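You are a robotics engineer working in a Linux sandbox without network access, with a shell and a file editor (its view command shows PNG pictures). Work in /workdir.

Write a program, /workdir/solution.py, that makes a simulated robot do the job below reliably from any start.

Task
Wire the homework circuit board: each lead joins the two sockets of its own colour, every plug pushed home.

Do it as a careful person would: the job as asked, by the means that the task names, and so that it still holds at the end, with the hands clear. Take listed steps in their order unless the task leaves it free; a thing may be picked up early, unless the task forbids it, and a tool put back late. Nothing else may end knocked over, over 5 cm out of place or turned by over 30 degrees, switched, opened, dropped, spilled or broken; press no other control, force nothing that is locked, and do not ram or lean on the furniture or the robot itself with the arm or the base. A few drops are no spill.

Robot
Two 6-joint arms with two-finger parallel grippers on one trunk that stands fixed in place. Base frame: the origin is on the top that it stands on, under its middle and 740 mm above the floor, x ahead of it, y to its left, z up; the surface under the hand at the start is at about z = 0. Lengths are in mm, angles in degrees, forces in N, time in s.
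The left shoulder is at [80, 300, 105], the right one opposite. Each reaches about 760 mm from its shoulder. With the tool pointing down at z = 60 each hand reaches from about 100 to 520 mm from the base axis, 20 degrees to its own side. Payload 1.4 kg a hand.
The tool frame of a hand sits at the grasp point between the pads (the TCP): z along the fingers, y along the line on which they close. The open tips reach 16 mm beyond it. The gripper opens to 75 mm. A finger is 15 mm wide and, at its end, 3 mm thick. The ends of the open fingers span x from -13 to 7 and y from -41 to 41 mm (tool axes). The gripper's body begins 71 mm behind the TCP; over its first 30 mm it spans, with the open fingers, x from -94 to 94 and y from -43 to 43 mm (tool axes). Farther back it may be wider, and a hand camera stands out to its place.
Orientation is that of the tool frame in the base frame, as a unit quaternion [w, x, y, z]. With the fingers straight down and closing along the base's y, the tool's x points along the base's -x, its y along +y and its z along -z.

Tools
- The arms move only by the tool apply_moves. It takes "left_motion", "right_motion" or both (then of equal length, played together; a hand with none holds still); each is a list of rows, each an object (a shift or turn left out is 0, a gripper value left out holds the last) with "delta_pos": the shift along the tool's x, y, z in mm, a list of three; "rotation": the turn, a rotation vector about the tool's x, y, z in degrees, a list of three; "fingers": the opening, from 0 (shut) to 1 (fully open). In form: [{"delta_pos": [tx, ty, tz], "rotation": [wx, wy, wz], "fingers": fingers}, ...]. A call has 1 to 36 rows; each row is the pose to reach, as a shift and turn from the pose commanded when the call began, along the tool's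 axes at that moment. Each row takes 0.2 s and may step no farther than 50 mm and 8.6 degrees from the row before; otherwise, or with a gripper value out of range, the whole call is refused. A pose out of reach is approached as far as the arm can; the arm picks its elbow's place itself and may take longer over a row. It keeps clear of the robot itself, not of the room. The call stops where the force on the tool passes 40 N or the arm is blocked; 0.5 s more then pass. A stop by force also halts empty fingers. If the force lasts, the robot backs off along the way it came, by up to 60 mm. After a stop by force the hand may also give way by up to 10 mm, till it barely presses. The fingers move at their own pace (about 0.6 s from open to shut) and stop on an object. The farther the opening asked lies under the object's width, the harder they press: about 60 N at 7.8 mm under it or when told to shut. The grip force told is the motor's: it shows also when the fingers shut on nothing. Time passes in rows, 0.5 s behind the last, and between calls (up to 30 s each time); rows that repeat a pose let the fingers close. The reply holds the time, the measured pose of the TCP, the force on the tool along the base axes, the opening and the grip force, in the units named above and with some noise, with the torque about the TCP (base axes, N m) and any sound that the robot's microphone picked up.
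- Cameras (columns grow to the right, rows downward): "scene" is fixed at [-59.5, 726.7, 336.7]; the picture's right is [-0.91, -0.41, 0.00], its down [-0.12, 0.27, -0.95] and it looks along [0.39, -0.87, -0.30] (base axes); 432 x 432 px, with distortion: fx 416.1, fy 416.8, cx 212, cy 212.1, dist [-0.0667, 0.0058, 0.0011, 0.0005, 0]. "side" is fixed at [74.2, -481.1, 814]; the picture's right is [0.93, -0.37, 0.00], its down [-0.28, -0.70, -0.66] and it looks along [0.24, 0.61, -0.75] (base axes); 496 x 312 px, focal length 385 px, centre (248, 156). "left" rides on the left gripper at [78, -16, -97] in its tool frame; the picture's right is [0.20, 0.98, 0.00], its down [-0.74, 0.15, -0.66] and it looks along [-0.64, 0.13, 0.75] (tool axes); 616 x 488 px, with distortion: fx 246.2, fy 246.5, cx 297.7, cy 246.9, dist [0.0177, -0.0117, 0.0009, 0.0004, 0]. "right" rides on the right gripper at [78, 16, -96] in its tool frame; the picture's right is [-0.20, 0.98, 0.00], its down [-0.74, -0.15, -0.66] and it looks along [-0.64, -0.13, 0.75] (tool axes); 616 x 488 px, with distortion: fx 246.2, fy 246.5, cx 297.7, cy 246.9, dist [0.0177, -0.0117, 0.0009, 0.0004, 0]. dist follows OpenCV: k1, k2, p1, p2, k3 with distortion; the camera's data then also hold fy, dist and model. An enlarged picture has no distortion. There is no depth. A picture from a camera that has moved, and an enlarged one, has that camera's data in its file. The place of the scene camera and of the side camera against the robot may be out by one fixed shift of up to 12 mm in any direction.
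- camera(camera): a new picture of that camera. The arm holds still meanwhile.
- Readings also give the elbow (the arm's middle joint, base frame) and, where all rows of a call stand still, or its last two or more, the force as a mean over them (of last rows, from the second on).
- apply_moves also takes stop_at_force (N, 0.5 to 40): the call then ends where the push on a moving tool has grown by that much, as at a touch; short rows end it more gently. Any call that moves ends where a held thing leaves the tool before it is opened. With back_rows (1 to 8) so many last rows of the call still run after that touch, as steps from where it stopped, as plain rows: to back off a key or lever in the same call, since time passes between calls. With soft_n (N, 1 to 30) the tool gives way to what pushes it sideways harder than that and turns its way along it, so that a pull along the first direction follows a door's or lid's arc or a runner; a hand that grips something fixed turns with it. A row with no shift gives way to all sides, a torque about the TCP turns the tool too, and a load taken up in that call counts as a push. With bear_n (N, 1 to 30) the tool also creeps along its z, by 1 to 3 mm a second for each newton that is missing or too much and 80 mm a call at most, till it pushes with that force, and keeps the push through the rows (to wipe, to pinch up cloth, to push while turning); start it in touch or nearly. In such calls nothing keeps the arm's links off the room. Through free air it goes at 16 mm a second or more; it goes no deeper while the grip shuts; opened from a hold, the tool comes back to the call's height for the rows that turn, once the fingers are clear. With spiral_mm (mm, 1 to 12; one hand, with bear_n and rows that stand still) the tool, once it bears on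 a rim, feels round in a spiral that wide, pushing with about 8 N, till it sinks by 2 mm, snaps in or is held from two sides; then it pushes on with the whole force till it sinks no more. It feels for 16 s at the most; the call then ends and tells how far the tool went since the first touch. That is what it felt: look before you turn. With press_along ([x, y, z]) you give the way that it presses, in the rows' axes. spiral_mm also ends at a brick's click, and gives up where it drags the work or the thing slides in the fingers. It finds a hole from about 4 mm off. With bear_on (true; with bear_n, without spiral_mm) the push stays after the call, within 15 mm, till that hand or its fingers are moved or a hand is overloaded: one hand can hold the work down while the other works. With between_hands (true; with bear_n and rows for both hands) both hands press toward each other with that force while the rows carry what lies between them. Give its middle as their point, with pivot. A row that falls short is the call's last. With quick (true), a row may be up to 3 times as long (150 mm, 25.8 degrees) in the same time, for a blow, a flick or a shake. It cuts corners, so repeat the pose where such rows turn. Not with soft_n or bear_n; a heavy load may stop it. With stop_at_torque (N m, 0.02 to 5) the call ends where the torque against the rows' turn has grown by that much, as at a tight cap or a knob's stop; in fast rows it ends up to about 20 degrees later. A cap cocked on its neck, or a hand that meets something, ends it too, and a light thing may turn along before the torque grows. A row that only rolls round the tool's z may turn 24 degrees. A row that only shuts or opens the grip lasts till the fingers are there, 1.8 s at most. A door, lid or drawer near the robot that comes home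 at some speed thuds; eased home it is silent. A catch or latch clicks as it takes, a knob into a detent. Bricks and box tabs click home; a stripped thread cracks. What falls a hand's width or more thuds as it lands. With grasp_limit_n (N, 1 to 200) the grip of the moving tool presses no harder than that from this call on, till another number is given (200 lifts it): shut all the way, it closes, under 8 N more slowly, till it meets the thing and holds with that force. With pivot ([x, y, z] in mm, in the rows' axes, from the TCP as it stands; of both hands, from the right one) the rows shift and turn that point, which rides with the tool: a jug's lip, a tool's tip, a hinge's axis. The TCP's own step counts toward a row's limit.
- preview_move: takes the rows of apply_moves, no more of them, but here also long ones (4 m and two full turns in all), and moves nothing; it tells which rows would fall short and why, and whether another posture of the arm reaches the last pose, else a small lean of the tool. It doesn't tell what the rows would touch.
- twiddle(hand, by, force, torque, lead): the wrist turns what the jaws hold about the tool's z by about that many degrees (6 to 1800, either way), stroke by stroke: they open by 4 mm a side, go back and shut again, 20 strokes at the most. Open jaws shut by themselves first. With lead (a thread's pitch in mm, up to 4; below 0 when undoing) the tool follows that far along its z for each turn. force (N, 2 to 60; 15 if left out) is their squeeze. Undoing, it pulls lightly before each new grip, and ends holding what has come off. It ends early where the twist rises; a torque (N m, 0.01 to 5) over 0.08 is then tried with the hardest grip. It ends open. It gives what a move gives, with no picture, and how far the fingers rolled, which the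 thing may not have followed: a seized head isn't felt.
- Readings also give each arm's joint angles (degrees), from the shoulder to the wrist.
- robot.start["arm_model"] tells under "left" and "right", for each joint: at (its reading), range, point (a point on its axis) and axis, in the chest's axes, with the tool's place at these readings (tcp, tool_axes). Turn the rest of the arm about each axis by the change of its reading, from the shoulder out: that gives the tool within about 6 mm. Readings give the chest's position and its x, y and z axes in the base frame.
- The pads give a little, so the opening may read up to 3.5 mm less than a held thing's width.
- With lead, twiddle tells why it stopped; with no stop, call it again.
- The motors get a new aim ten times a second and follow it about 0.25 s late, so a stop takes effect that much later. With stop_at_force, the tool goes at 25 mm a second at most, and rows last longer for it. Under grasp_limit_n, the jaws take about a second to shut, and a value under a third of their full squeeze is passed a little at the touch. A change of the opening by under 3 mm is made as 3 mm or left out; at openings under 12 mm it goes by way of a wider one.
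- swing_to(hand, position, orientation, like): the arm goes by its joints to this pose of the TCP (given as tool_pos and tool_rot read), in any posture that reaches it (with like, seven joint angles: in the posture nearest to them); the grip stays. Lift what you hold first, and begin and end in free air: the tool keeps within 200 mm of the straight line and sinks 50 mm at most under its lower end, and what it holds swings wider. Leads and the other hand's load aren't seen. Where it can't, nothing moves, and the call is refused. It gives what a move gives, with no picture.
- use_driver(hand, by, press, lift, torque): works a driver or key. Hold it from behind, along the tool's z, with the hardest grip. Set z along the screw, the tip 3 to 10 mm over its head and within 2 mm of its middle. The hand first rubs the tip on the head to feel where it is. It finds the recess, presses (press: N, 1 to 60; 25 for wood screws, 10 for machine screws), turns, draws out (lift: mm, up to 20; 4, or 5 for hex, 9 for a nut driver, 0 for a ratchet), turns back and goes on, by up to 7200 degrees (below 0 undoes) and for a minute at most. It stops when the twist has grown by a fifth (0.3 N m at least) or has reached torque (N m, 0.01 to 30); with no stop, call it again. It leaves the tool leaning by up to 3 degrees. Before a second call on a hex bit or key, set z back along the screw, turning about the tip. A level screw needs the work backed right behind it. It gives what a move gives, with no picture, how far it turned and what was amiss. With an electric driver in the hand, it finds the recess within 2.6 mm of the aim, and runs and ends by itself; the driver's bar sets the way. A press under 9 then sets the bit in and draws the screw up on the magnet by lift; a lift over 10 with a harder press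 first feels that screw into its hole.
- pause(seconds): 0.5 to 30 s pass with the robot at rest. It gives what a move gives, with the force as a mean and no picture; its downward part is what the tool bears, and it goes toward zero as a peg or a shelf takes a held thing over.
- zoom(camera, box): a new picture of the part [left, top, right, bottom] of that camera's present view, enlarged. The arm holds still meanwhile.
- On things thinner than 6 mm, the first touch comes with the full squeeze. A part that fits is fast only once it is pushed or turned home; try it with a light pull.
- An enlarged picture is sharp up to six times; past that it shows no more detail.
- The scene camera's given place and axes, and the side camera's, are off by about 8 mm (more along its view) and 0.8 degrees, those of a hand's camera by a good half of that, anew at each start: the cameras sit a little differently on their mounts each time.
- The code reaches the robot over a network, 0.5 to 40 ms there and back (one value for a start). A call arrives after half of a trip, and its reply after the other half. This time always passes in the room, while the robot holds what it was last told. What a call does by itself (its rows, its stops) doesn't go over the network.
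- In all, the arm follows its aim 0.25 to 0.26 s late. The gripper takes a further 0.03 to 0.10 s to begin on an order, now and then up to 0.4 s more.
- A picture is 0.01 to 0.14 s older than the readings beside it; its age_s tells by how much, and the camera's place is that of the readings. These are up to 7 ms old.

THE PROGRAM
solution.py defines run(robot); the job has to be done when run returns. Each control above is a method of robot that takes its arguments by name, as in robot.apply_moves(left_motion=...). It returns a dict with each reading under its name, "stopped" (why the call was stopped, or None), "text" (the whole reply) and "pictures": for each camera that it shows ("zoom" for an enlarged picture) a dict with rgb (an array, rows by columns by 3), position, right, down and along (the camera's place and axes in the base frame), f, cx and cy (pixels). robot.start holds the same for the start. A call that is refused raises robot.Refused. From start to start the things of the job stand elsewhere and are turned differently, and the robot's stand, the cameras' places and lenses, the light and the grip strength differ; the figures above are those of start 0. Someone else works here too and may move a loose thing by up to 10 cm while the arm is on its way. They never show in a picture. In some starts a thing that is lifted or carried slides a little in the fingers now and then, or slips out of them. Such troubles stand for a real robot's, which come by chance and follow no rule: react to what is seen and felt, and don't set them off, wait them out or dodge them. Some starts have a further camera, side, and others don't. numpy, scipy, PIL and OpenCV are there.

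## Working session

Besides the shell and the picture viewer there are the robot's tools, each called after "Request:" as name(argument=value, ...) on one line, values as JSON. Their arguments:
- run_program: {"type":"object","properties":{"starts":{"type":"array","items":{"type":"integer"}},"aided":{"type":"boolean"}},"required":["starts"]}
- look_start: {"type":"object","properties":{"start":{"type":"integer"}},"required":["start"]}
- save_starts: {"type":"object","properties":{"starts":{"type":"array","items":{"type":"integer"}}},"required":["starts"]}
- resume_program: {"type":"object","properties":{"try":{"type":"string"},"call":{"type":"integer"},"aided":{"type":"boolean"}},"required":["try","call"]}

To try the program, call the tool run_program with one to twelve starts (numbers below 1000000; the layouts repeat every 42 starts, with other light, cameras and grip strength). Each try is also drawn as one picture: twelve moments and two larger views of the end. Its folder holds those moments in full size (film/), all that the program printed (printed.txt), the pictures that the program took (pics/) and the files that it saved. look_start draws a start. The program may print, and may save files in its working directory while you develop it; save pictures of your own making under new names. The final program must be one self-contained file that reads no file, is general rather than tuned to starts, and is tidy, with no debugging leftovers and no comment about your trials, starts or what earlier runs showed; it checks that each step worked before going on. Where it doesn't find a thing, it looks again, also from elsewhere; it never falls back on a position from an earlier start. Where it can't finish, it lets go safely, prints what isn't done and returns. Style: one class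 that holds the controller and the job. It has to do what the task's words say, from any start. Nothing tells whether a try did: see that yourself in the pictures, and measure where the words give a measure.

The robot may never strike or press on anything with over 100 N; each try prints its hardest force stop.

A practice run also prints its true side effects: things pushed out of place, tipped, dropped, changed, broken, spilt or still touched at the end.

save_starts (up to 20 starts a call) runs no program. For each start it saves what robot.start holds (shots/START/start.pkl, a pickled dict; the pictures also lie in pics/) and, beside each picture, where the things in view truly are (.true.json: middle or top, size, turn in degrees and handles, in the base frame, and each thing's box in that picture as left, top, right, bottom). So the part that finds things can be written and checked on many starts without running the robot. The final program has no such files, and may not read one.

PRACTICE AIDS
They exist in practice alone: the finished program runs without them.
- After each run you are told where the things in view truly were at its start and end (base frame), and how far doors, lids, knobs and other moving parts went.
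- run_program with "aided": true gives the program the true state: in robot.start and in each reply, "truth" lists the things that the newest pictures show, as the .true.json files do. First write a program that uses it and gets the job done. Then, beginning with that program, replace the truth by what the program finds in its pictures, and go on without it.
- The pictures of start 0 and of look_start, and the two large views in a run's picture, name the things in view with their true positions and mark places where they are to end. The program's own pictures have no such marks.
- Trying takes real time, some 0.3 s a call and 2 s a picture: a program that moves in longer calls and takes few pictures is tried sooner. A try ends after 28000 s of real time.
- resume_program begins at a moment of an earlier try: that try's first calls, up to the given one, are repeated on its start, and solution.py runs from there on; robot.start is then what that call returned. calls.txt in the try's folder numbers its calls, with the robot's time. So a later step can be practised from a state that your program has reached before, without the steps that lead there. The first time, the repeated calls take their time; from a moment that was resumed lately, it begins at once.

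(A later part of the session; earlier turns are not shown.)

```bash
cd /workdir && awk -F'[][ ]' '($2>=440 && $2<=566) || ($2>=640 && $2<=760)' runs/041_start91/trace.txt | grep -v "preview\|glide\|inspect\|survey\|socket moved\|touch [lr]" | cut -c1-130
```

```text
[451 644s] PLAN yellow [331. 224.] left flip 0.0 skew 0.0 roll 0.0 tilt 35.0 ahead 11.2 open 25.0 cost 0.0 land None
[455 652s]   low look [327.8 223.1   8.2] 41 edge 0.66
[466 662s]   shut 10.9 57.4
[467 664s]   picked w 10.9 57.3 held [-4.1  0.  16.1]
[468 664s]   held change along 0.3 up -2.0 side -0.2 pitch -0.8 tip 2.4 looks 1
[471 668s]   held change along 0.4 up -1.3 side 0.1 pitch 1.6 tip 0.6 looks 1
[472 668s]   push 0 roll 0.0 holder [ 36. -79.  36.] hd 0 tilt 28 force 32 cost 2.8
[482 683s]   holding [ 29.4 -80.3  23.4] F [-1.3, -3.2, 26.4] turn [-1.2  1.4 -0. ] 
[484 686s]   held change along -0.0 up -0.1 side -0.0 pitch -0.6 tip 0.5 looks 2
[487 687s]   held change along -0.0 up 0.0 side -0.0 pitch 0.0 tip 0.0 looks 3
[490 690s]     tip touch [-1.9 -0.7  3.4] axis [-0.2 -1.4] F [-6.  1. -3.] lag 28
[491 695s]     tip feel_ [-0.1  0.3  1.6] axis [-0.2 -1.3] F [-5. -1. -1.] lag 27
[492 700s]     tip feel_ [-0.2  0.5  0.4] axis [-0.1 -1.3] F [-4. -1.  0.] lag 27
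[493 705s]     tip feel_ [-0.2  0.7 -0.7] axis [ 0.  -1.2] F [-3.  1. -0.] lag 27
[494 710s]     tip feel_ [-0.3  0.6  0.3] axis [ 0.1 -1.5] F [-4.  0.  1.] lag 27
[495 715s]     tip feel_ [-0.1 -0.8 -0.8] axis [-0.1 -1.2] F [-5.  1. -1.] lag 28
[498 717s]   held change along -0.0 up 0.0 side -0.0 pitch 0.0 tip 0.0 looks 4
[501 719s]   held change along -0.0 up 0.1 side -0.0 pitch 0.3 tip 0.2 looks 5
[504 722s]     tip touch [-2.1  0.2  4. ] axis [-0.1 -1.3] F [-7.  1. -2.] lag 27
[505 727s]     tip feel_ [0.2 1.5 1.4] axis [-0.1 -1.2] F [-5. -0. -1.] lag 27
[506 732s]     tip feel_ [-0.2  0.1 -1.1] axis [-0.  -1.4] F [-4.  0.  1.] lag 27
[507 737s]     tip feel_ [-0.1  0.8 -0.1] axis [-0.  -1.4] F [-5.  0. -0.] lag 27
[508 742s]     tip feel_ [-0.1 -0.2  0.2] axis [-0.  -1.4] F [-2.  0. -0.] lag 27
[509 746s]     tip feel_ [-0.1 -1.  -0.2] axis [-0.3 -1.3] F [-4.  1. -0.] lag 27
[510 748s] TROUBLE the yellow plug did not go into its socket
[521 768s] STEP seated [1, 3, 5, 6, 7]
[525 771s] PLAN yellow [367. 293.] left flip 0.0 skew 0.0 roll 0.0 tilt 35.0 ahead 11.2 open 25.0 cost 0.5 land None
[530 779s]   low look [362.6 291.8   8. ] 43 edge 0.65
[537 786s]   shut 10.7 56.8
[538 787s]   picked w 12.2 0.1 held [-2.9 -0.  14.8]
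[539 787s]   held change along -1.8 up -1.4 side -1.0 pitch 1.7 tip 2.1 looks 1
[542 792s]   held change along -2.0 up -2.8 side -0.7 pitch -3.6 tip 5.2 looks 1
[543 792s]   push 0 roll 0.0 holder [ 36. -79.  36.] hd 0 tilt 28 force 32 cost 2.8
[553 807s]   holding [ 28.2 -83.5  24. ] F [1.7, -0.1, 27.9] turn [-1.4  2.6  0.5] 
[555 810s]   held change along -0.0 up 0.4 side -0.0 pitch 1.8 tip 1.4 looks 2
[558 811s]   held change along -0.0 up 0.0 side -0.0 pitch 0.0 tip 0.0 looks 3
[561 814s]     tip touch [-5.6 -0.8  2.1] axis [-0.1 -2.5] F [-1. -1.  1.] lag 31
[562 819s]     tip feel_ [ 0.3 -0.1 -1.3] axis [-0.2 -2. ] F [-3. -0. -1.] lag 32
[563 824s]     tip feel_ [0.8 0.2 0.6] axis [-0.  -1.9] F [-3. -1.  0.] lag 31
[564 829s]     tip feel_ [2.  0.6 1.7] axis [-0.  -1.5] F [-4. -0. -0.] lag 29
[565 831s]     reply stopped in row 8 (left hand): the held thing left the tool; the commanded pose is now the measured one {}
[565 831s] TROUBLE the left hand was stopped in row 8 (left hand): the held thing left the tool; the commanded pose is now the mea
[641 930s] PLAN yellow [366. 295.] left flip 0.0 skew 0.0 roll 0.0 tilt 35.0 ahead 11.2 open 19.0 cost 1.0 land None
[646 937s]   low look [360.5 291.6   7.8] 43 edge 0.64
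[653 944s]   shut 10.7 57.1
[654 946s]   picked w 10.7 50.8 held [-2.7 -0.  14.8]
[655 946s]   held change along 0.9 up -3.2 side -0.7 pitch -0.2 tip 3.5 looks 1
[658 951s]   held change along -0.0 up 0.0 side -0.0 pitch 0.1 tip 0.0 looks 2
[659 951s]   push 0 roll 0.0 holder [ 36. -79.  36.] hd 0 tilt 28 force 32 cost 2.8
[669 965s]   holding [ 28.7 -80.1  23.6] F [0.4, -0.8, 27.4] turn [-1.2  2.1  0.3] 
[671 968s]   held change along -0.0 up 0.0 side -0.0 pitch 0.0 tip 0.0 looks 3
[674 969s]   held change along -0.0 up 0.0 side -0.0 pitch 0.0 tip 0.0 looks 4
[677 972s]     tip touch [-1.8  0.1  4.6] axis [ 0.3 -0.8] F [-8.  0. -3.] lag 27
[678 977s]     tip feel_ [ 0.8 -0.1  2.2] axis [ 0.1 -0.5] F [-4.  0.  0.] lag 26
[679 982s]     tip feel_ [ 1.6  0.7 -0.2] axis [ 0.2 -0.1] F [-3. -1. -0.] lag 25
[680 987s]     tip feel_ [ 1.9 -0.2 -0.4] axis [ 0.3 -0.3] F [-2.  1. -1.] lag 25
[681 992s]     tip feel_ [2.  0.3 0.7] axis [ 0.4 -0.1] F [-4.  0.  1.] lag 25
[682 996s]     tip feel_ [ 2.  -0.1 -1. ] axis [ 0.  -0.1] F [-3.  0.  0.] lag 26
[685 999s]   held change along -0.0 up 0.0 side -0.0 pitch 0.0 tip 0.0 looks 5
[688 1000s]   held change along -0.0 up 0.0 side -0.0 pitch 0.0 tip 0.0 looks 6
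[691 1003s]     tip touch [0.3 0.6 7.4] axis [-0.3 -0.3] F [-2. -0.  0.] lag 24
[692 1008s]     tip feel_ [0.1 0.4 0.6] axis [-0.2  0.1] F [-5. -0. -0.] lag 24
[693 1013s]     tip feel_ [ 0.1  0.9 -1.4] axis [ 0.  -0.2] F [-5. -1. -0.] lag 25
[694 1018s]     tip feel_ [ 0.2 -0.  -0.2] axis [ 0.  -0.2] F [-3.  0. -0.] lag 25
[695 1023s]     tip feel_ [0.2 0.2 0.6] axis [-0. -0.] F [-2. -0.  0.] lag 25
[696 1028s]     tip feel_ [ 0.3  0.2 -0.2] axis [-0. -0.] F [-3.  1.  1.] lag 25
[697 1029s] TROUBLE the yellow plug did not go into its socket
[708 1050s] STEP seated [1, 3, 5, 6, 7]
[712 1054s] PLAN yellow [329. 329.] left flip 0.0 skew 0.0 roll 0.0 tilt 35.0 ahead 11.2 open 19.0 cost 0.5 land None
[717 1062s]   low look [326.  328.2   7.2] 69 edge 0.66
[724 1069s]   shut 10.9 57.0
[725 1071s]   picked w 10.9 56.9 held [-1.5  0.  14.2]
[726 1071s]   held change along -0.1 up -0.5 side -0.3 pitch -0.9 tip 1.0 looks 1
[729 1076s]   held change along -0.0 up -0.0 side -0.0 pitch -0.1 tip 0.1 looks 2
[730 1076s]   push 0 roll 0.0 holder [ 36. -79.  36.] hd 0 tilt 28 force 32 cost 2.8
[740 1090s]   holding [ 28.2 -81.3  23.4] F [-2.2, -2.6, 27.3] turn [-0.8  1.6  0.7] 
[742 1093s]   held change along -0.0 up 0.1 side -0.0 pitch 0.3 tip 0.2 looks 3
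[745 1094s]   held change along -0.0 up 0.0 side -0.0 pitch 0.0 tip 0.0 looks 4
[748 1097s]     tip touch [-2.4  0.2  4.2] axis [ 0.  -1.1] F [-4.  0.  1.] lag 28
[749 1102s]     tip feel_ [ 3.8 -0.6  0.6] axis [-0.2 -0.4] F [-2. -0. -1.] lag 25
[750 1107s]     tip push_ [13.1 -0.2  1.1] axis [-0.2 -0.7] F [-10.  -1.   0.] lag 70
[751 1111s]     reply None {'heard': 'snap'}
[751 1111s]     tip push_ [18.2  0.1  1.9] axis [-0.1 -0. ] F [-10.  -0.  -3.] lag 96
[752 1113s]     tip push_ [15.1 -0.4 -0.5] axis [-0.4 -0.8] F [-2. -1. -4.] lag 3
[752 1113s]    pushed True snap True at 13 N grip 57.0
```

```bash
cd /workdir && ls && wc -l src/*.py && cat src/80_handle.py
```

```text
__pycache__
job.py
pics
runs
shots
solution.py
src
start0
tools
viz
    94 src/00_head.py
   180 src/10_geom.py
   231 src/20_motion.py
    89 src/30_camera.py
   224 src/40_panel.py
   173 src/50_plugs.py
    96 src/55_close.py
    95 src/60_find.py
   218 src/70_plan.py
   261 src/80_handle.py
   201 src/90_job.py
  1862 total
    # ------------------------------------------------------------------ handling plugs

    def touch_down(self, hand, pos, rot):
        """Lowers a hand till it rests lightly on what lies at about the height of this pose."""
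        self.move(hand, pos - self.UP, rot, stride=8.0)
        for depth in (6.0, 11.0, 16.0):
            height = self.pose(hand)[0][2]
            self.follow(hand, [self.solve(hand, pos - depth * self.UP, rot)[0]], start=self.aims[hand])
            if height - self.pose(hand)[0][2] < 2.5:
                break
        rest = np.r_[pos[:2], self.pose(hand)[0][2]]
        self.follow(hand, [self.solve(hand, rest, rot)[0]], start=self.aims[hand])

    def pick(self, grip):
        """Takes a lying plug between the fingertips and lifts it."""
        hand, plug = grip.hand, grip.plug

        def pose(centre, height):
            heading = self.bearing(plug.axis) + grip.flip + grip.skew
            pos, rot = self.grip_pose(centre, heading, grip.tilt, grip.ahead, grip.roll, grip.opening)
            return pos + height * self.UP, rot

        self.park(self.other(hand))
        # Upright fingers hide the plug unless they are wide open; leaning ones stay narrow, to gather no leads.
        roomy = [opening for opening in (60.0, 46.0, 34.0) if grip.tilt < 20
                 and min(self.clearance(*pose(plug.centre, height), opening) for height in (45.0, 20.0)) > 10]
        self.travel(hand, *pose(plug.centre, 45.0), lowest=90.0, opening=max(roomy + [grip.opening]))
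        view = self.close_look(hand, plug.centre, 45.0)
        seen = self.inspect(view, plug) or self.retrace(view, plug, 18)
        if abs(seen.axis @ plug.axis) < 0.9:
            raise self.Trouble(f"the {plug.colour} plug does not lie as it was seen")
        seen.axis *= np.sign(seen.axis @ plug.axis)
        plug = seen
        self.move(hand, *pose(plug.centre, 18.0), opening=grip.opening)
        view = self.close_look(hand, plug.centre, 32.0)
        plug = self.retrace(view, plug, 7)
        self.hints = [hint for hint in self.hints if np.linalg.norm(hint.centre - plug.centre) > 20]
        # The touch tells how high the table is, and so how far along the line of sight the plug lies.
        centre, sight, table = plug.centre, plug.centre - view.origin, plug.centre[2] - self.RADIUS
        for again in range(3):
            if again:
                self.move(hand, *pose(centre, table + 7.0), stride=8.0)
            self.touch_down(hand, *pose(centre, table))
            pos, rot = self.pose(hand)
            table = pos[2] - self.fingertip_depth(rot, grip.opening)
            centre = plug.centre + 0.7 * (table + self.RADIUS - plug.centre[2]) * sight / sight[2]
            if np.linalg.norm(pose(centre, table)[0] - pos) < 3.0:
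                break
        axis = self.unit(plug.axis * (1, 1, 0) @ rot * (1, 0, 1))
        self.held = self.grasp(hand, plug.colour, (centre - pos) @ rot * (1, 0, 1), axis)
        self.held.source = grip
        if not self.pinch(hand):
            self.let_go()
            self.expect(plug.colour, centre)
            raise self.Trouble(f"the fingers did not close on the {plug.colour} plug alone")
        self.shift(hand, 45 * self.UP - 10 * self.urgent(plug) * self.panel()[1][:, 0])
        self.check_held()

    def holds_barrel(self, hand):
        return 8.7 < self.width(hand) < 13.0

    def pinch(self, hand):
        """Feels whether a barrel is between the jaws before it shuts them hard, which would crush a cord."""
        self.leeway[hand] = self.LEEWAY
        self.set_jaws(hand, 8.0)
        if self.holds_barrel(hand):
            # The full squeeze takes a run-up. The last opening spares the cord if the barrel slips out.
            for opening in (16.0, 0.0, self.CORD_WIDTH):
                self.set_jaws(hand, opening)
        return self.holds_barrel(hand)

    def check_held(self):
        if not self.holds_barrel(self.held.hand):
            raise self.Trouble(f"the {self.held.colour} plug has slipped")

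    def expect(self, colour, point):
        """Notes that a plug should lie on the table under a point."""
        self.hints.append(SimpleNamespace(colour=colour, centre=np.r_[point[:2], self.RADIUS], score=2.0))

    def let_go(self):
        """Opens the fingers a little and takes them off the plug."""
        hand, self.held = self.held.hand, None
        self.set_jaws(hand, 24.0)
        pos, rot = self.pose(hand)
        self.move(hand, pos + 30 * self.UP - 15 * rot[:, 2], rot)

    def lay_down(self, pos, rot):
        """Lays the held plug on the table, with the tool at this pose."""
        grip = self.held
        close = np.linalg.norm((pos - grip.source.pose[0])[:2]) < 65
        self.travel(grip.hand, pos + 35 * self.UP, rot, lowest=0.0 if close else 90.0, stride=25.0)
        self.touch_down(grip.hand, pos, rot)
        self.let_go()
        self.expect(grip.colour, pos + rot @ grip.centre)

    def hold_board(self, push):
        """Presses the board down on the table with the other hand's shut fingers. Gives whether they rest on it."""
        hand, rot, corner, spot = push.holder, push.rot, self.FINGER_OUTLINE[2], self.BARE_SPOTS[push.spot]
        origin, axes = self.panel()
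        planned = origin + axes @ spot - rot @ corner
        self.travel(hand, planned + 50 * self.UP, rot, lowest=150.0, opening=0.0)
        self.holder = hand
        self.locate_socket(push.hand, push.index)
        origin, axes = self.panel()
        pos = origin + axes @ spot - rot @ corner
        if np.linalg.norm(pos - planned) > 10:
            return False
        self.move(hand, pos + 22 * self.UP, rot)
        self.touch_down(hand, pos, rot)
        rest = self.joints(hand)
        for share in (0.4, 0.7, 1.0):
            self.exert(hand, -share * push.force * rot[2], corner, rest)
            now, rot_now = self.pose(hand)
            tip = (now + rot_now @ corner - origin) @ axes
            near = min(self.box_distance(tip * (1, 1, 0) + 45 * self.UP, *box) for box in self.FITTINGS)
            if not (tip[0] > 4 and abs(tip[1]) < 167 and abs(tip[2] - spot[2]) < 10 + 10 * share and near > 2):
                self.failed_holds[hand][push.spot] += 1
                return False
        return True

    def free_board(self):
        if self.holder:
            hand, self.holder = self.holder, None
            self.relax(hand)
            self.shift(hand, 30 * self.UP)
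            self.park(hand)

    def locate_socket(self, hand, index):
        """Looks at the panel, which may have been moved, and gives the place and the inward axis of a socket."""
        view = self.snap(hand)
        self.loosen_panel(3.0, 1.0)
        fit = self.see_panel(view)
        if fit is None:
            raise self.Trouble("the panel is not to be seen")
        return self.seen_socket(view, fit, index), view.axes @ fit.axes[:, 0]

    def offset(self, grip, socket):
        """Where the tip of the held plug is, from a socket, in the panel's axes."""
        pos, rot = self.pose(grip.hand)
        return (pos + rot @ self.tip(grip) - socket) @ self.panel()[1]

    def pin_aims(self, push, places, force, leans=(0.0, 0.0, 0.0)):
        """Joint aims that press the tip of the held plug along its axis with a force, at these places and leans."""
        grip = self.held
        places, leans = np.broadcast_arrays(places, leans)
        rot = self.socket_pose(grip, places, 0.0, push.roll)[1]
        rot = self.turn(leans) @ self.align(rot @ grip.axis, push.inward) @ rot
        joints = self.solve(grip.hand, places - rot @ self.tip(grip), rot)[0]
        return joints + self.strain(grip.hand, joints, force * grip.axis, self.tip(grip))

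    def spiral(self, radius, count, phase=0.0):
        """Vectors in the panel's plane that circle in from a radius to nothing."""
        angles = phase + 0.62 * np.arange(count)
        circle = np.stack([0 * angles, np.cos(angles), np.sin(angles)], -1) @ self.panel()[1].T
        return np.linspace(radius, 0, count)[:, None] * circle

    def bring_to_socket(self):
        """Carries the held plug in front of a free socket of its colour, and gives the plan for pushing it in."""
        grip, hand = self.held, self.held.hand
        self.see_held(grip)
        for _ in range(3):
            holds = self.hold_options(self.other(hand))
            plans = [self.plan_push(grip, index, holds) for index in self.free_sockets(grip.colour)]
            if not any(plans):
                raise self.Trouble(f"the {grip.colour} plug cannot be pushed in as it is held")
            push = min(filter(None, plans), key=lambda plan: plan.cost + plan.overhang)
            planned = self.socket(push.index)
            stands = [self.socket_pose(grip, planned + rise * self.UP, gap, push.roll, dip)
                      for gap, rise, dip in ((70, 8, 30), (55, 5, 30), (45, 0, 35), (45, 15, 20), (30, 15, 0))]
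            stand = next((stand for stand in stands if self.solve(hand, *stand)[1] > 3), stands[-1])
            self.travel(hand, *stand, lowest=90.0, stride=25.0)
            self.check_held()
            slid = self.see_held(grip)
            if np.linalg.norm(self.locate_socket(hand, push.index)[0] - planned) < 10 and slid < 7:
                return push
        raise self.Trouble("the board or the held plug keeps moving")

    def touch_panel(self, push):
        """Sets the pin on the panel just above its socket. Gives the place aimed at and that of the hole."""
        grip, hand = self.held, self.held.hand
        socket = self.socket(push.index)
        for gap, rise, touch in ((26.0, 2.0, False), (13.0, 6.0, True), (13.0, 11.0, True)):
            self.move(hand, *self.socket_pose(grip, socket + rise * self.UP, gap, push.roll), stride=8.0)
            self.check_held()
            self.see_held(grip)
            planned = socket
            socket, push.inward = self.locate_socket(hand, push.index)
            if np.linalg.norm(socket - planned) > 20:
                raise self.Trouble("the board has moved")
            if not touch:
                continue
            place = socket + rise * self.UP
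            self.follow(hand, [self.pin_aims(push, place, force) for force in (0.0, self.FEEL_FORCE)], stride=6.0)
            socket, push.inward = self.locate_socket(hand, push.index)
            depth = self.offset(grip, socket)[0]
            if depth < 3.5 or rise > 10:
                break
            self.draw_back(push, socket)        # the pin may have slipped into the hole: touch higher up
        # The camera tells the tip's direction well but its distance badly; the touch supplies that.
        sight = self.pose(hand)[1] @ (self.tip(grip) - self.camera_in_tool(hand)[0])
        return place, socket + sight / (sight @ push.inward) * depth

    def feel_for_hole(self, push, place, hole):
        """Rubs the pin round on the panel in shrinking spirals till it sinks in. Gives whether it did."""
        grip, axes = self.held, self.panel()[1]
        for radius in (2.5, 4.0, 5.5, 7.0, 9.0):
            place = place - axes @ (self.offset(grip, hole) * (0, 1, 1))
            places = place + self.spiral(radius, 22, radius)
            self.play(grip.hand, self.pin_aims(push, places, self.FEEL_FORCE), self.aims[grip.hand])
            if self.offset(grip, hole)[0] > 2.7:
                return True
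        return False

    def plug_in(self, push):
        """Guides the pin of the held plug into its socket and pushes it home, or as far as it will go."""
        grip = self.held
        for _ in range(2):
            place, hole = self.touch_panel(push)
            if not self.feel_for_hole(push, place, hole):
                self.draw_back(push, hole)
                continue
            grip.index = push.index
            if self.push_home(push, hole):
                return
            self.draw_back(push, hole)
            self.check_held()
            if self.offset(grip, self.locate_socket(grip.hand, push.index)[0])[0] > 0:
                self.relax(grip.hand)           # it sticks in the socket
                return
            grip.index = None
        raise self.Trouble(f"the {grip.colour} plug did not go into its socket")

    def draw_back(self, push, hole):
        """Takes the pin straight back from the panel, or out of its socket."""
        grip, normal = self.held, self.panel()[1][:, 0]
        pos, rot = self.pose(grip.hand)
        tip = pos + rot @ self.tip(grip)
        if self.offset(grip, hole)[0] > 3.0:
            self.follow(grip.hand, [self.pin_aims(push, tip, -4.0)], stride=10.0, start=self.aims[grip.hand])
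        self.follow(grip.hand, [self.pin_aims(push, tip - 30 * normal, 0.0)], stride=10.0, start=self.aims[grip.hand])

    def push_home(self, push, hole):
        """Pushes the held plug in with a slight wobble, harder step by step. Gives whether it went home."""
        grip, hand, full = self.held, self.held.hand, self.TIP - self.FRONT
        home = hole + self.panel()[1] @ np.r_[full, self.offset(grip, hole)[1:]]
        most = self.strength(hand, self.joints(hand), grip.axis, self.tip(grip))
        self.snapped = False
        for force in self.PUSH_FORCES:
            aims = self.pin_aims(push, home, min(force, most), self.spiral(2.5, 16, force))
            lead_in = self.sample_path(hand, [self.aims[hand], aims[0]], 12.0)
            self.play(hand, np.vstack([lead_in, aims]), self.aims[hand])
            gave_way = self.offset(grip, hole)[0] > full + 0.35 * force + 1.5
            if self.snapped or gave_way or force > most or np.linalg.norm(self.reading[hand + "_ft_force"]) > 30:
                break
        self.relax(hand)
        if self.snapped:
            return True
        self.see_held(grip)
        miss = self.offset(grip, self.locate_socket(hand, push.index)[0]) - (full, 0, 0)
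        return self.holds_barrel(hand) and (np.abs(miss) < (7, 4, 5)).all()
```

```bash
cd /workdir && cat src/90_job.py && cat src/00_head.py
```

```text
    # ------------------------------------------------------------------ the job

    def wire(self, colour):
        """Puts one more plug of a colour into a socket, or lays it down so that this can be done next."""
        plugs = self.find_plugs(colour)
        self.confirm_board()
        grip = self.plan(list(filter(self.urgent, plugs)) or plugs)
        self.pick(grip)
        if grip.landing:
            self.lay_down(*grip.landing)
            return
        for _ in range(3):
            push = self.bring_to_socket()
            if self.hold_board(push):
                self.plug_in(push)
                self.leave_socket()
                return
            self.free_board()
        raise self.Trouble("the board cannot be held")

    def leave_socket(self):
        """Takes both hands off a plug that is in a socket, and looks at it."""
        index = self.held.index
        self.set_jaws(self.held.hand, 24.0)
        self.seated.add(index)
        self.gaps.pop(index, None)
        self.free_board()
        self.let_go()
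        self.check_sockets([index])

    def press_again(self, index):
        """Takes hold of a plug that stands off its socket, and pushes it home."""
        self.seated.discard(index)
        grips = [self.usual_grip(hand, self.SOCKET_COLOURS[index]) for hand in self.HANDS]
        plans = [(self.plan_push(grip, index, self.hold_options(self.other(grip.hand))), grip) for grip in grips]
        self.seated.add(index)
        if not any(push for push, _ in plans):
            raise self.Trouble(f"no hand can reach the plug in socket {index + 1}")
        push, grip = min((plan for plan in plans if plan[0]), key=lambda plan: plan[0].cost)
        hand, gap = grip.hand, self.gaps[index] + self.FRONT - self.TIP
        self.park(push.holder)
        pos, rot = self.socket_pose(grip, self.socket(index), gap, push.roll)
        self.travel(hand, pos + 30 * self.UP - 20 * self.panel()[1][:, 0], rot, lowest=100.0, opening=26.0)
        for rise in (14.0, 0.0, 0.0):
            socket, push.inward = self.locate_socket(hand, index)
            self.move(hand, *self.socket_pose(grip, socket + rise * self.UP, gap, push.roll), stride=8.0)
        self.held, grip.index = grip, index
        self.pinch(hand)
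        self.check_held()
        self.see_held(grip)
        if self.hold_board(push):
            self.push_home(push, socket)
        self.leave_socket()

    def check_sockets(self, indices):
        """Looks how far the plugs in these sockets stand off the panel, from other sides where they are hidden."""
        for aside in (0.0, 45.0, -45.0):
            point = np.mean([self.socket(i) for i in indices], axis=0) + self.panel()[1] @ (-20, aside, 0)
            view = self.overlook(point, 140.0)
            fit = view and self.fit_panel(view, *self.panel())
            if not fit:
                self.confirm_board()
            for index in indices if fit else []:
                gap = self.standoff(view, fit, index)
                if gap is not None:
                    self.seated.add(index)
                    self.gaps[index] = min(gap, self.gaps.get(index, gap))
                elif fit.rims[index] >= 22:         # nothing hides the disc: the socket is empty
                    self.seated.discard(index)
            indices = [index for index in indices if index in self.seated and self.gaps.get(index, 99) > self.HOME_GAP]
            if not indices:
                return

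    def proud_plugs(self):
        return [index for index in sorted(self.seated) if self.gaps.get(index, 0.0) > self.HOME_GAP]

    def review(self):
        """Looks at all the sockets afresh. Gives whether every plug is home."""
        self.gaps = {}
        for indices in ([0, 1, 2], [3, 4], [5, 6, 7]):
            self.check_sockets(indices)
        return len(self.seated) == len(self.SOCKETS) and not self.proud_plugs()

    def put_away(self, choosy):
        """Lays a plug that is still in a hand on the table, if choosy on a free place, or leaves it in its socket."""
        held = self.held
        if held is None:
            return
        if held.index is not None:
            self.leave_socket()
            return
        pos, rot = self.pose(held.hand)
        if self.width(held.hand) < self.CORD_WIDTH + 0.7:
            self.expect(held.colour, pos)
            self.let_go()
            return
        plug = SimpleNamespace(colour=held.colour, centre=pos + rot @ held.centre, axis=rot @ held.axis)
        flip = 0.0 if held.axis[0] < 0 else 180.0
        tilt = np.clip(np.degrees(np.arctan(-held.axis[2] / held.axis[0])), -25.0, 42.0)
        grip = SimpleNamespace(hand=held.hand, plug=plug, flip=flip, tilt=tilt, ahead=self.lead_in_fingers(tilt),
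                               cost=0.0, landing=None)
        if choosy and self.snagged(held.hand):
            grip.landing = self.beside(held.source)
        elif choosy:
            self.plan_landing(grip, self.landings(plug, self.plan_pushes(held.colour)))
        if not grip.landing:
            back = max(75 - self.box_distance((pos - self.panel()[0]) @ self.panel()[1], *self.BODY), 0)
            grip.landing = self.grip_pose(pos - back * self.panel()[1][:, 0], self.bearing(rot[:, 1]) - 90, tilt, 0.0)
        self.lay_down(*grip.landing)

    def shed(self, hand):
        """Draws an empty hand straight away from the sockets, so that a lead slides off its fingers."""
        self.park(self.other(hand))
        turn, tilt = self.combinations(range(-60, 61, 15), range(30, 66, 7))
        rot = self.attitude(self.state[-1] + turn, tilt)
        places = [self.panel()[0] - distance * rot[:, :, 2] for distance in (130.0, 250.0)]
        room = np.min([np.minimum(self.solve(hand, pos, rot)[1], self.clearance(pos, rot, self.FULL_OPENING) / 3)
                       for pos in places], axis=0)
        best = np.argmax(np.minimum(room, 12) - tilt / 10 - np.abs(turn) / 30)
        for pos in places:
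            self.travel(hand, pos[best], rot[best], opening=self.FULL_OPENING)

    def recover(self):
        """Leaves both hands empty and clear after a step that failed."""
        for choosy in (True, True, False, False):
            try:
                for hand in self.HANDS:
                    self.relax(hand)
                self.free_board()
                self.put_away(choosy)
                for hand in filter(self.snagged, self.HANDS):
                    self.shed(hand)
                return
            except self.Trouble as trouble:
                print(trouble)
        if self.held:
            self.set_jaws(self.held.hand, 24.0)
            self.held = None

    def next_colour(self):
        """Plugs at the panel's foot come first, then a lead that is half done; leads that gave much trouble wait."""
        def rank(colour):
            urgent = any(hint.colour == colour and self.urgent(hint) for hint in self.hints)
            return self.setbacks[colour] // 6, not urgent, len(self.free_sockets(colour))

        # Red goes last: with its sockets closest together, its loop reaches farthest over the loose plugs.
        return min(filter(self.free_sockets, ("black", "blue", "yellow", "red")), key=rank, default=None)

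    def prepare(self):
        """Calibrates the arms that are not calibrated yet, and takes a first look at the plugs."""
        for hand in self.HANDS if not self.board_known else []:
            if self.pose(hand)[0][2] < 170:
                self.leave_start(hand)
        for hand in self.HANDS[::-1]:
            if hand not in self.calibrated:
                self.park(self.other(hand))
                self.calibrate(hand)
                self.calibrated.add(hand)
        if not (self.hints or self.seated):
            self.survey_foot()

    def step(self):
        """Does the next piece of the job. Gives whether all is done."""
        self.prepare()
        self.confirm_board()
        colour, proud = self.next_colour(), self.proud_plugs()
        if proud and self.repeats[proud[0]] < 3:
            self.repeats[proud[0]] += 1
            self.press_again(proud[0])
        elif colour:
            try:
                self.wire(colour)
                self.strikes[colour] = 0
            except self.Trouble:
                self.setbacks[colour] += 1
                self.strikes[colour] += 1
                raise
        else:
            return bool(proud) or self.review()
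        return False

    def run(self):
        for _ in range(self.MOST_STEPS):
            try:
                if self.step():
                    break
            except self.Trouble as trouble:
                print(trouble)
                self.recover()
        for hand in self.HANDS * 2:
            try:
                self.park(hand)
            except self.Trouble as trouble:
                print(trouble)
        for index, colour in enumerate(self.SOCKET_COLOURS):
            if index not in self.seated or index in self.proud_plugs():
                print(f"Not done: the {colour} plug is not home in socket {index + 1} from the left.")


def run(robot):
    BoardWirer(robot).run()
"""Wires the homework circuit board: every banana plug goes into a socket of its own colour.

The program calibrates both arms against the printed panel, finds the plugs with the hand
cameras, lays awkward ones down afresh, and pushes each one home under visual guidance.

Frames: all planning is done in the true base frame (mm, degrees). The panel frame has its
origin in the middle of the socket row, x into the board, y to the left and z up. A plug is
described by the middle of its barrel and the unit vector toward its pin.
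"""
from types import SimpleNamespace

import cv2
import numpy as np
from scipy.spatial.transform import Rotation


class BoardWirer:
    """The controller of both arms and the wiring job."""

    HANDS = ("left", "right")
    JOINTS = [0, 1, 3, 4, 5, 6]          # the six real joints among the seven that are read
    UP = np.array([0.0, 0.0, 1.0])

    # The panel, from left to right.
    SOCKET_COLOURS = ("yellow", "blue", "red", "black", "red", "yellow", "blue", "black")
    PITCH, DISC_RADIUS, SOCKET_HEIGHT = 41.0, 12.1, 44.0
    FRAME_LINES = (32.2, -37.9)
    SOCKETS = np.outer(3.5 - np.arange(8), [0.0, PITCH, 0.0])
    PAINT = {"yellow": (190, 150, 25), "blue": (50, 90, 165), "red": (170, 35, 35),
             "black": (50, 48, 45), "panel": (175, 172, 160)}

    # The board and what stands on it as boxes in the panel frame, and bare places on its top.
    BODY = ((0, -170, -80), (100, 170, 37))
    FITTINGS = [((30, 101, 0), (74, 145, 47)), ((39, 110, 0), (65, 136, 81)), ((24, 13, 0), (80, 69, 70)),
                ((30, -57, 0), (74, -25, 55)), ((31, -144, 0), (73, -102, 55))]
    BARE_SPOTS = np.array([(x, y, 36.0) for x, y in ((20, 154), (32, 156), (16, 123), (20, 88), (34, 86), (20, -8),
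                                                     (34, -7), (22, -79), (36, -79), (16, -123), (20, -154),
                                                     (32, -156))])

    # A plug along its axis, from the middle of the barrel.
    RADIUS, FRONT, REAR, TIP = 6.0, 14.0, -14.0, 30.0
    CORD_LENGTH, CORD_WIDTH = 400.0, 3.5
    CELL = 1.5                           # of the map of the table

    # The hand, in tool axes.
    FINGER_OUTLINE = np.array([(-29.2, 0, -14), (-6.5, 0, 16), (6, 0, 16),
                               (6, 2.3, 16), (6, 7.2, -10.5), (6, 11.9, -22)])
    FULL_OPENING = 75.0
    STIFFNESS = np.array([80.0, 80.0, 80.0, 10.0, 10.0, 10.0])     # of the joints, N m per radian

    # The job.
    FEEL_FORCE, HOLD_FORCE, PUSH_FORCES = 3.5, 32.0, (9.0, 13.0, 17.0, 21.0, 24.0, 27.0, 29.0)
    PUSH_TILT = 35.0                     # the fingers lean so far, to keep the hand off the board
    HOME_GAP = 1.5                       # a barrel that is seen no farther off the panel is home
    LEEWAY = 14.0                        # a hand that trails its aim farther in free air is caught on something
    MOST_STEPS = 60

    # Layout of the calibration state: one block for each hand, then the panel's x, y, z, yaw.
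    BLOCK = 18
    SPREAD = [2.5] * 6 + [4.0, 4.0, 8.0] + [0.5] * 3 + [0.5] * 3 + [3.5, 3.0, 2.0]
    MID_POSTURE = np.array([0.0, 10.0, 100.0, 55.0, 90.0, 0.0])

    class Trouble(Exception):
        """A step did not work out."""

    def __init__(self, robot):
        self.robot = robot
        self.reading = robot.start
        self.chains = {hand: self.build_chain(hand) for hand in self.HANDS}
        self.mounts = {hand: self.read_mount(hand) for hand in self.HANDS}
        self.state = np.r_[np.zeros(2 * self.BLOCK + 2), self.SOCKET_HEIGHT, 0.0]
        self.cov = np.diag(np.r_[self.SPREAD, self.SPREAD, 200.0, 200.0, 1.0, 30.0] ** 2)
        self.outline = self.panel_outline()
        self.hull = self.hand_hull()
        self.table_grid = np.stack(np.meshgrid(np.arange(40, 600, self.CELL), np.arange(-345, 470, self.CELL), 0.0,
                                               indexing="ij"), -1)[:, :, 0]
        self.aims = {hand: self.joints(hand) for hand in self.HANDS}
        self.board_known = False
        self.panel_seen = False          # whether the latest look for the panel showed it
        self.seated = set()
        self.hints = []                  # where loose plugs were last seen
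        self.mess = np.zeros(self.table_grid.shape[:2], np.float32)
        self.held = None                 # the plug in a hand, in that hand's tool frame
        self.holder = None               # the hand that presses on the board
        self.leeway = {}                 # for the hands that have been among the leads
        self.snapped = False             # whether a plug was heard to go home
        self.gaps = {}                   # how far the plugs in the sockets were seen to stand off
        self.calibrated = set()
        self.failed_holds = {hand: np.zeros(len(self.BARE_SPOTS)) for hand in self.HANDS}
        self.repeats = [0] * len(self.SOCKETS)
        self.setbacks = dict.fromkeys(self.SOCKET_COLOURS, 0)        # failed steps with each lead
        self.strikes = dict.fromkeys(self.SOCKET_COLOURS, 0)         # those since its last good step
        self.dice = np.random.default_rng(0)
```

```bash
cd /workdir && ls runs | tail -14 && awk -F'[][ ]' '$2>=455 && $2<=545' runs/041_start94/trace.txt | cut -c1-200
```

```text
040_start66
041_start107
041_start108
041_start84
041_start85
041_start87
041_start88
041_start89
041_start90
041_start91
041_start92
041_start93
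041_start94
job_018.py
[458 634s]   touch left off [ 0.1  0.4 -7.9] F [0.0, 2.1, 1.6]
[462 637s]   touch left off [ 0.4 -0.8  0.2] F [0.2, -0.6, -0.3]
[466 641s]   shut 10.9 54.0
[467 642s]   picked w 10.9 53.9 held [-4.1  0.  12.9]
[468 642s]   held change along 5.0 up -0.1 side -0.7 pitch 2.0 tip 5.2 looks 1
[471 648s]   glide left lags [3. 5. 3.] to [212. 163.  85.]
[472 648s]   held change along -0.0 up -0.2 side -0.0 pitch -1.0 tip 0.8 looks 2
[473 648s]   socket moved [ 0.  -0.1 -0.3] vs filtered [ 0.2 -0.  -0.3] lean [-0.  -0.6]
[473 648s]   push 0 roll 0.0 holder [34. -7. 36.] hd 15 tilt 36 force 32 cost 2.4
[475 653s]   socket moved [ 0.4  0.1 -0.3] vs filtered [ 0.1 -0.  -0.3] lean [ 0.  -0.6]
[479 657s]   touch right off [-0.5 -0.7  2.2] F [-1.4, -2.6, 0.7]
[482 662s]   holding [ 26.  -11.1  25.7] F [1.6, 0.3, 29.8] turn [-2.3  1.5 -0.2] 
[484 664s]   held change along -0.0 up 0.0 side 0.0 pitch 0.0 tip 0.0 looks 3
[485 664s]   socket moved [ 0.6 -0.5  0. ] vs filtered [ 0.1 -0.1  0. ] lean [-0.  -0.4]
[487 666s]   held change along -0.0 up -0.0 side 0.0 pitch -0.0 tip 0.0 looks 4
[488 666s]   socket moved [ 0.6  1.  -0.1] vs filtered [ 0.1  0.1 -0.1] lean [ 0.  -0.3]
[490 668s]   socket moved [-0.5 -0.6 -0.2] vs filtered [ 0.  -0.  -0.2] lean [-0.  -0.3]
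[490 668s]     tip touch [16.9 -3.8 16.9] axis [1.3 3.4] F [-1.  3. -2.] lag 1
[494 671s]   held change along -0.0 up -0.0 side 0.0 pitch -0.0 tip 0.0 looks 5
[495 671s]   socket moved [-0.  -0.1 -0.1] vs filtered [ 0.1 -0.  -0.1] lean [-0.  -0.2]
[497 674s]   socket moved [ 1.   0.6 -0. ] vs filtered [ 0.1  0.  -0. ] lean [ 0.  -0.1]
[497 674s]     tip touch [12.  -2.4 19.4] axis [1.1 3.5] F [-1.  1. -1.] lag 4
[498 679s]     tip feel_ [ 2.3 -0.   2.4] axis [1.5 4.1] F [-1.  1. -1.] lag 2
[499 684s]     tip feel_ [ 2.2 -0.3  0.7] axis [1.7 4.2] F [-1. -1.  0.] lag 2
[500 689s]     tip feel_ [ 2.4 -0.1  0.5] axis [1.5 4.1] F [ 0. -1.  0.] lag 1
[501 694s]     tip feel_ [ 3.1  0.3 -0.3] axis [1.5 4.2] F [-3.  0.  1.] lag 1
[502 699s]     tip push_ [ 8.4 -1.9 -2.8] axis [-1.1 -1.2] F [-12.   0.   1.] lag 58
[503 703s]     tip push_ [ 8.9 -2.1 -2.6] axis [-0.7 -1.5] F [-13.  -1.   1.] lag 80
[504 707s]     tip push_ [13.3 -1.5 -0.5] axis [-0.5 -0.4] F [-17.   1.  -0.] lag 99
[505 711s]     tip push_ [42.5  4.4 16. ] axis [2.9 7. ] F [-13.  -0.  -3.] lag 93
[507 714s]   held change along -3.3 up -0.2 side 1.1 pitch 0.7 tip 3.5 looks 1
[508 714s]   socket moved [22.7  5.8 -0.1] vs filtered [-0.   0.  -0.1] lean [ 0.1 -0.2]
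[508 714s]     tip push_ [25.1  7.  12. ] axis [7.2 7.3] F [-3.  2. -3.] lag 3
[508 714s]    pushed False snap False at 21 N grip 53.7
[511 716s]   socket moved [-0.5 -0.9 -0.4] vs filtered [ 0.2 -0.1 -0.4] lean [-0.1 -0.2]
[511 716s]     tip plug_ [-4.   8.1 11.3] axis [ 4.7 -0.2] F [ 1.  0. -0.] lag 1
[513 718s]   held change along -0.0 up -0.4 side -0.0 pitch -1.5 tip 1.1 looks 2
[514 718s]   socket moved [ 0.3 -0.5 -0.2] vs filtered [ 0.2 -0.  -0.2] lean [-0.1 -0.3]
[516 719s]   held change along -0.0 up 1.2 side -0.0 pitch 4.7 tip 3.6 looks 3
[517 719s]   socket moved [ 1.   1.3 -0.4] vs filtered [ 0.5  0.1 -0.4] lean [-0.1 -0.6]
[519 722s]   socket moved [ 0.5 -0.1  0.1] vs filtered [ 0.1 -0.   0.1] lean [-0.  -0.2]
[519 722s]     tip touch [18.5 -3.5 17.6] axis [1.  3.9] F [-3.  3. -3.] lag 2
[523 725s]   held change along -0.1 up -1.2 side -0.0 pitch -5.0 tip 3.8 looks 4
[524 725s]   socket moved [-0.2 -0.4 -0.4] vs filtered [ 0.4 -0.1 -0.4] lean [-0.1 -0.5]
[526 728s]   socket moved [ 0.5  0.2 -0.2] vs filtered [ 0.1  0.  -0.2] lean [-0.  -0.2]
[526 728s]     tip touch [17.  -2.6 22.2] axis [0.9 3.6] F [-3.  0. -1.] lag 2
[527 733s]     tip feel_ [ 2.2 -1.   3.6] axis [1.4 4.8] F [0. 0. 1.] lag 1
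[528 738s]     tip feel_ [2.5 0.6 0.7] axis [1.4 4.9] F [-2. -1. -1.] lag 1
[529 742s]     tip feel_ [ 3.1 -0.7 -0. ] axis [1.5 4.8] F [-0. -0. -0.] lag 2
[530 747s]     tip push_ [ 6.9 -1.7  0. ] axis [-0.8 -1.1] F [-15.   0.   3.] lag 65
[531 752s]     tip push_ [12.2 -0.4  4.6] axis [-0.3 -0.1] F [-18.   2.   5.] lag 84
[532 756s]     tip push_ [26.3 -0.5 14.8] axis [-0.5  3.5] F [-20.   1.   4.] lag 94
[534 758s]   held change along -0.0 up 0.4 side -0.0 pitch 1.8 tip 1.3 looks 5
[535 758s]   socket moved [15.1  3.2 -0.2] vs filtered [ 1.   0.1 -0.2] lean [-0.3 -0. ]
[535 758s]     tip push_ [25.1  1.  11.1] axis [1.9 4.7] F [ 2. -0.  1.] lag 3
[535 758s]    pushed False snap False at 17 N grip 54.3
[538 761s]   socket moved [ 0.3 -0.9 -0.3] vs filtered [ 0.2 -0.1 -0.3] lean [-0.1 -0.3]
[538 761s]     tip plug_ [-3.9  2.5 10.6] axis [ 3. -0.] F [2. 0. 0.] lag 1
[538 761s] TROUBLE the yellow plug did not go into its socket
```

```bash
cd /workdir && cat /tmp/pic.py; cat src/55_close.py
```

```text
import sys; sys.path.insert(0,'/workdir/tools')
from offline import *; from mont import mont
fs=[];lab=[]
for a in sys.argv[2:]:
    run,ns=a.split(':'); w,recs=replay(run)
    for n in ns.split(','): fs.append(recs[int(n)][1]); lab.append(run+':'+n)
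mont(fs,min(len(fs),int(sys.argv[1])),'/workdir/viz/a.png',0.7,lab)
    # ------------------------------------------------------------------ close looks

    def contrast(self, view, cores, outward, blur=0.35):
        """How sharply the picture changes across a barrel's skin, outward from these points on its axis."""
        inner, outer = (self.sample(view.smooth, self.project(view, cores + (self.RADIUS - 0.1 + shift) * outward))
                        for shift in (-blur, blur))
        step = np.linalg.norm(inner - outer, axis=-1)
        return (step / (step + 0.25)).mean(-1)

    def rim(self, view, centres, axes, angles):
        """The middles of barrel ends and the directions to their rims, at angles from the side toward the camera."""
        side = self.unit(np.cross(axes, view.origin - centres))[..., None, :]
        angles = np.radians(angles)[:, None]
        return centres[..., None, :], np.cos(angles) * np.cross(side, axes[..., None, :]) + np.sin(angles) * side

    def edge_score(self, view, centres, axes, blur):
        """How sharply the picture changes across the sides and the end rims of barrels at these poses."""
        side = self.unit(np.cross(axes, view.origin - centres))[..., None, :]
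        axes, centres = axes[..., None, :], centres[..., None, :]
        along = np.linspace(-12, 12, 13)[:, None]
        cores, outward = [centres + along * axes] * 2, [side + 0 * along, -side + 0 * along]
        for end in (self.FRONT, self.REAR):
            facing = end * ((view.origin - centres - end * axes) * axes).sum(-1, keepdims=True) > 0
            angles = np.radians(np.linspace(-1, 1, 13))[:, None] * np.where(facing, 130, 70)
            cores.append(centres + end * axes + 0 * angles)
            outward.append(np.cos(angles) * np.cross(side, axes) + np.sin(angles) * side)
        return self.contrast(view, np.concatenate(cores, -2), np.concatenate(outward, -2), blur)

    def retrace(self, view, plug, reach):
        """Finds a lying plug again near where it was seen, by its edges, which show in the hand's shadow too."""
        centre, heading = np.r_[plug.centre[:2], self.RADIUS], self.bearing(plug.axis)
        sight = (centre - view.origin) / (centre - view.origin)[2]
        for span, rises, swing, blur in ((np.arange(-reach, reach + 1), 0, 5, 0.8),
                                         (np.linspace(-1, 1, 9), np.arange(-4, 11), 2, 0.4),
                                         (np.linspace(-0.3, 0.3, 7), np.linspace(-1, 1, 9), 1, 0.25)):
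            x, y, rise, yaw = self.combinations(span, span, rises, (-swing, 0, swing))
            centres, axes = centre + np.stack([x, y, 0 * x], -1) + np.outer(rise, sight), self.towards(heading + yaw)
            scores = self.edge_score(view, centres, axes, blur)
            if blur > 0.5:
                scores += 0.5 * self.outline_score(view, plug.colour, centres, axes)
            centre, heading = centres[scores.argmax()], heading + yaw[scores.argmax()]
        if scores.max() < 0.4:
            raise self.Trouble(f"the {plug.colour} plug is not where it was seen")
        return SimpleNamespace(colour=plug.colour, centre=centre, axis=self.towards(heading))

    def see_held(self, grip):
        """Measures how the plug lies between the fingers. Gives how far its pin was off the expected place."""
        pos, rot = self.pose(grip.hand)
        view = self.close_look(grip.hand, pos + rot @ grip.centre, 26.0, board=False)
        pos, rot = view.tool
        axis, side, tip = rot @ grip.axis, rot[:, 1], self.tip(grip)
        rear = expected = pos + rot @ grip.centre + self.REAR * axis
        sight = self.unit(rear - view.origin)
        ways = np.array([self.unit(np.cross(sight, side)), side, sight])
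        for steps in ((np.arange(-9, 9, 0.3), np.arange(-1.8, 1.9, 0.3), (-3, 0, 3)),
                      (np.arange(-0.4, 0.41, 0.1), np.arange(-0.4, 0.41, 0.1), range(-2, 3))):
            trials = rear + np.stack(self.combinations(*steps), -1) @ ways
            doubt = 0.012 * np.linalg.norm((trials - expected) @ ways.T / (2.5, 1, 2.5), axis=1)
            contrast = self.contrast(view, *self.rim(view, trials, axis, np.arange(-150, 151, 10)))
            rear = trials[(contrast - doubt).argmax()]
        if grip.edges and abs((rear - expected) @ ways[0]) < 0.6:
            rear = expected
        else:
            grip.edges = []
        # The front end is the first sharp edge along the barrel's back that stays put from look to look.
        axes = self.turn(np.outer(np.arange(-7, -48, -0.25), side)) @ self.unit(sight - side * (sight @ side))
        cores, outward = self.rim(view, rear + (self.FRONT - self.REAR) * axes, axes, np.arange(-45, 46, 5))
        contrast = self.contrast(view, cores, outward)
        colour = self.level(view, grip.colour, cores + (self.RADIUS - 0.8) * outward)[0].max(-1)
        grip.edges.append([contrast - np.r_[contrast[:8], contrast[:-8]], np.minimum(colour, 0.1)])
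        sharpness, colour = (np.mean(grip.edges, axis=0) + np.median(grip.edges, axis=0)) / 2
        passed = np.r_[np.zeros(10), np.maximum.accumulate(sharpness)[:-10]]
        doubt = np.minimum(1.5 * np.linalg.norm(axes - rot @ grip.taken_axis, axis=1), 0.3)
        axis = axes[(sharpness + 1.5 * colour - 0.7 * np.maximum(passed, 0.12) - doubt).argmax()]
        grip.centre, grip.axis = (rear - self.REAR * axis - pos) @ rot, axis @ rot
        return np.linalg.norm(self.tip(grip) - tip)

    def standoff(self, view, panel_fit, index):
        """How far the plug in a socket stands off the panel, by a close look; None if no plug is seen."""
        socket, axes = self.seen_socket(view, panel_fit, index), view.axes @ panel_fit.axes
        view = self.close_look(view.hand, socket - 20 * axes[:, 0], 40.0, board=False)
        gap, across, yaw = self.combinations(np.arange(-1.5, 15, 0.25), np.arange(-1, 1.1, 0.5), range(-4, 5, 2))
        axis = self.unit(axes[:, 0] + np.outer(np.radians(yaw), axes[:, 1]))
        centre = socket - (gap + self.FRONT)[:, None] * axis + np.outer(across, axes[:, 1])
        outline = self.outline_score(view, self.SOCKET_COLOURS[index], centre, axis)
        front, rear = (self.contrast(view, *self.rim(view, centre + end * axis, axis, np.arange(-arc, arc + 1, 10)))
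                       for end, arc in ((self.FRONT, 60), (self.REAR, 130)))
        best = (outline + front + 2 * rear).argmax()
        return gap[best] if outline[best] > 0.3 else None

    def seen_socket(self, view, panel_fit, index):
        """The place of a socket as a view shows it, which is truer near the hand than the calibration is."""
        if panel_fit is None:
            return self.socket(index)
        return view.origin + view.axes @ (panel_fit.origin + panel_fit.axes @ self.SOCKETS[index])
```

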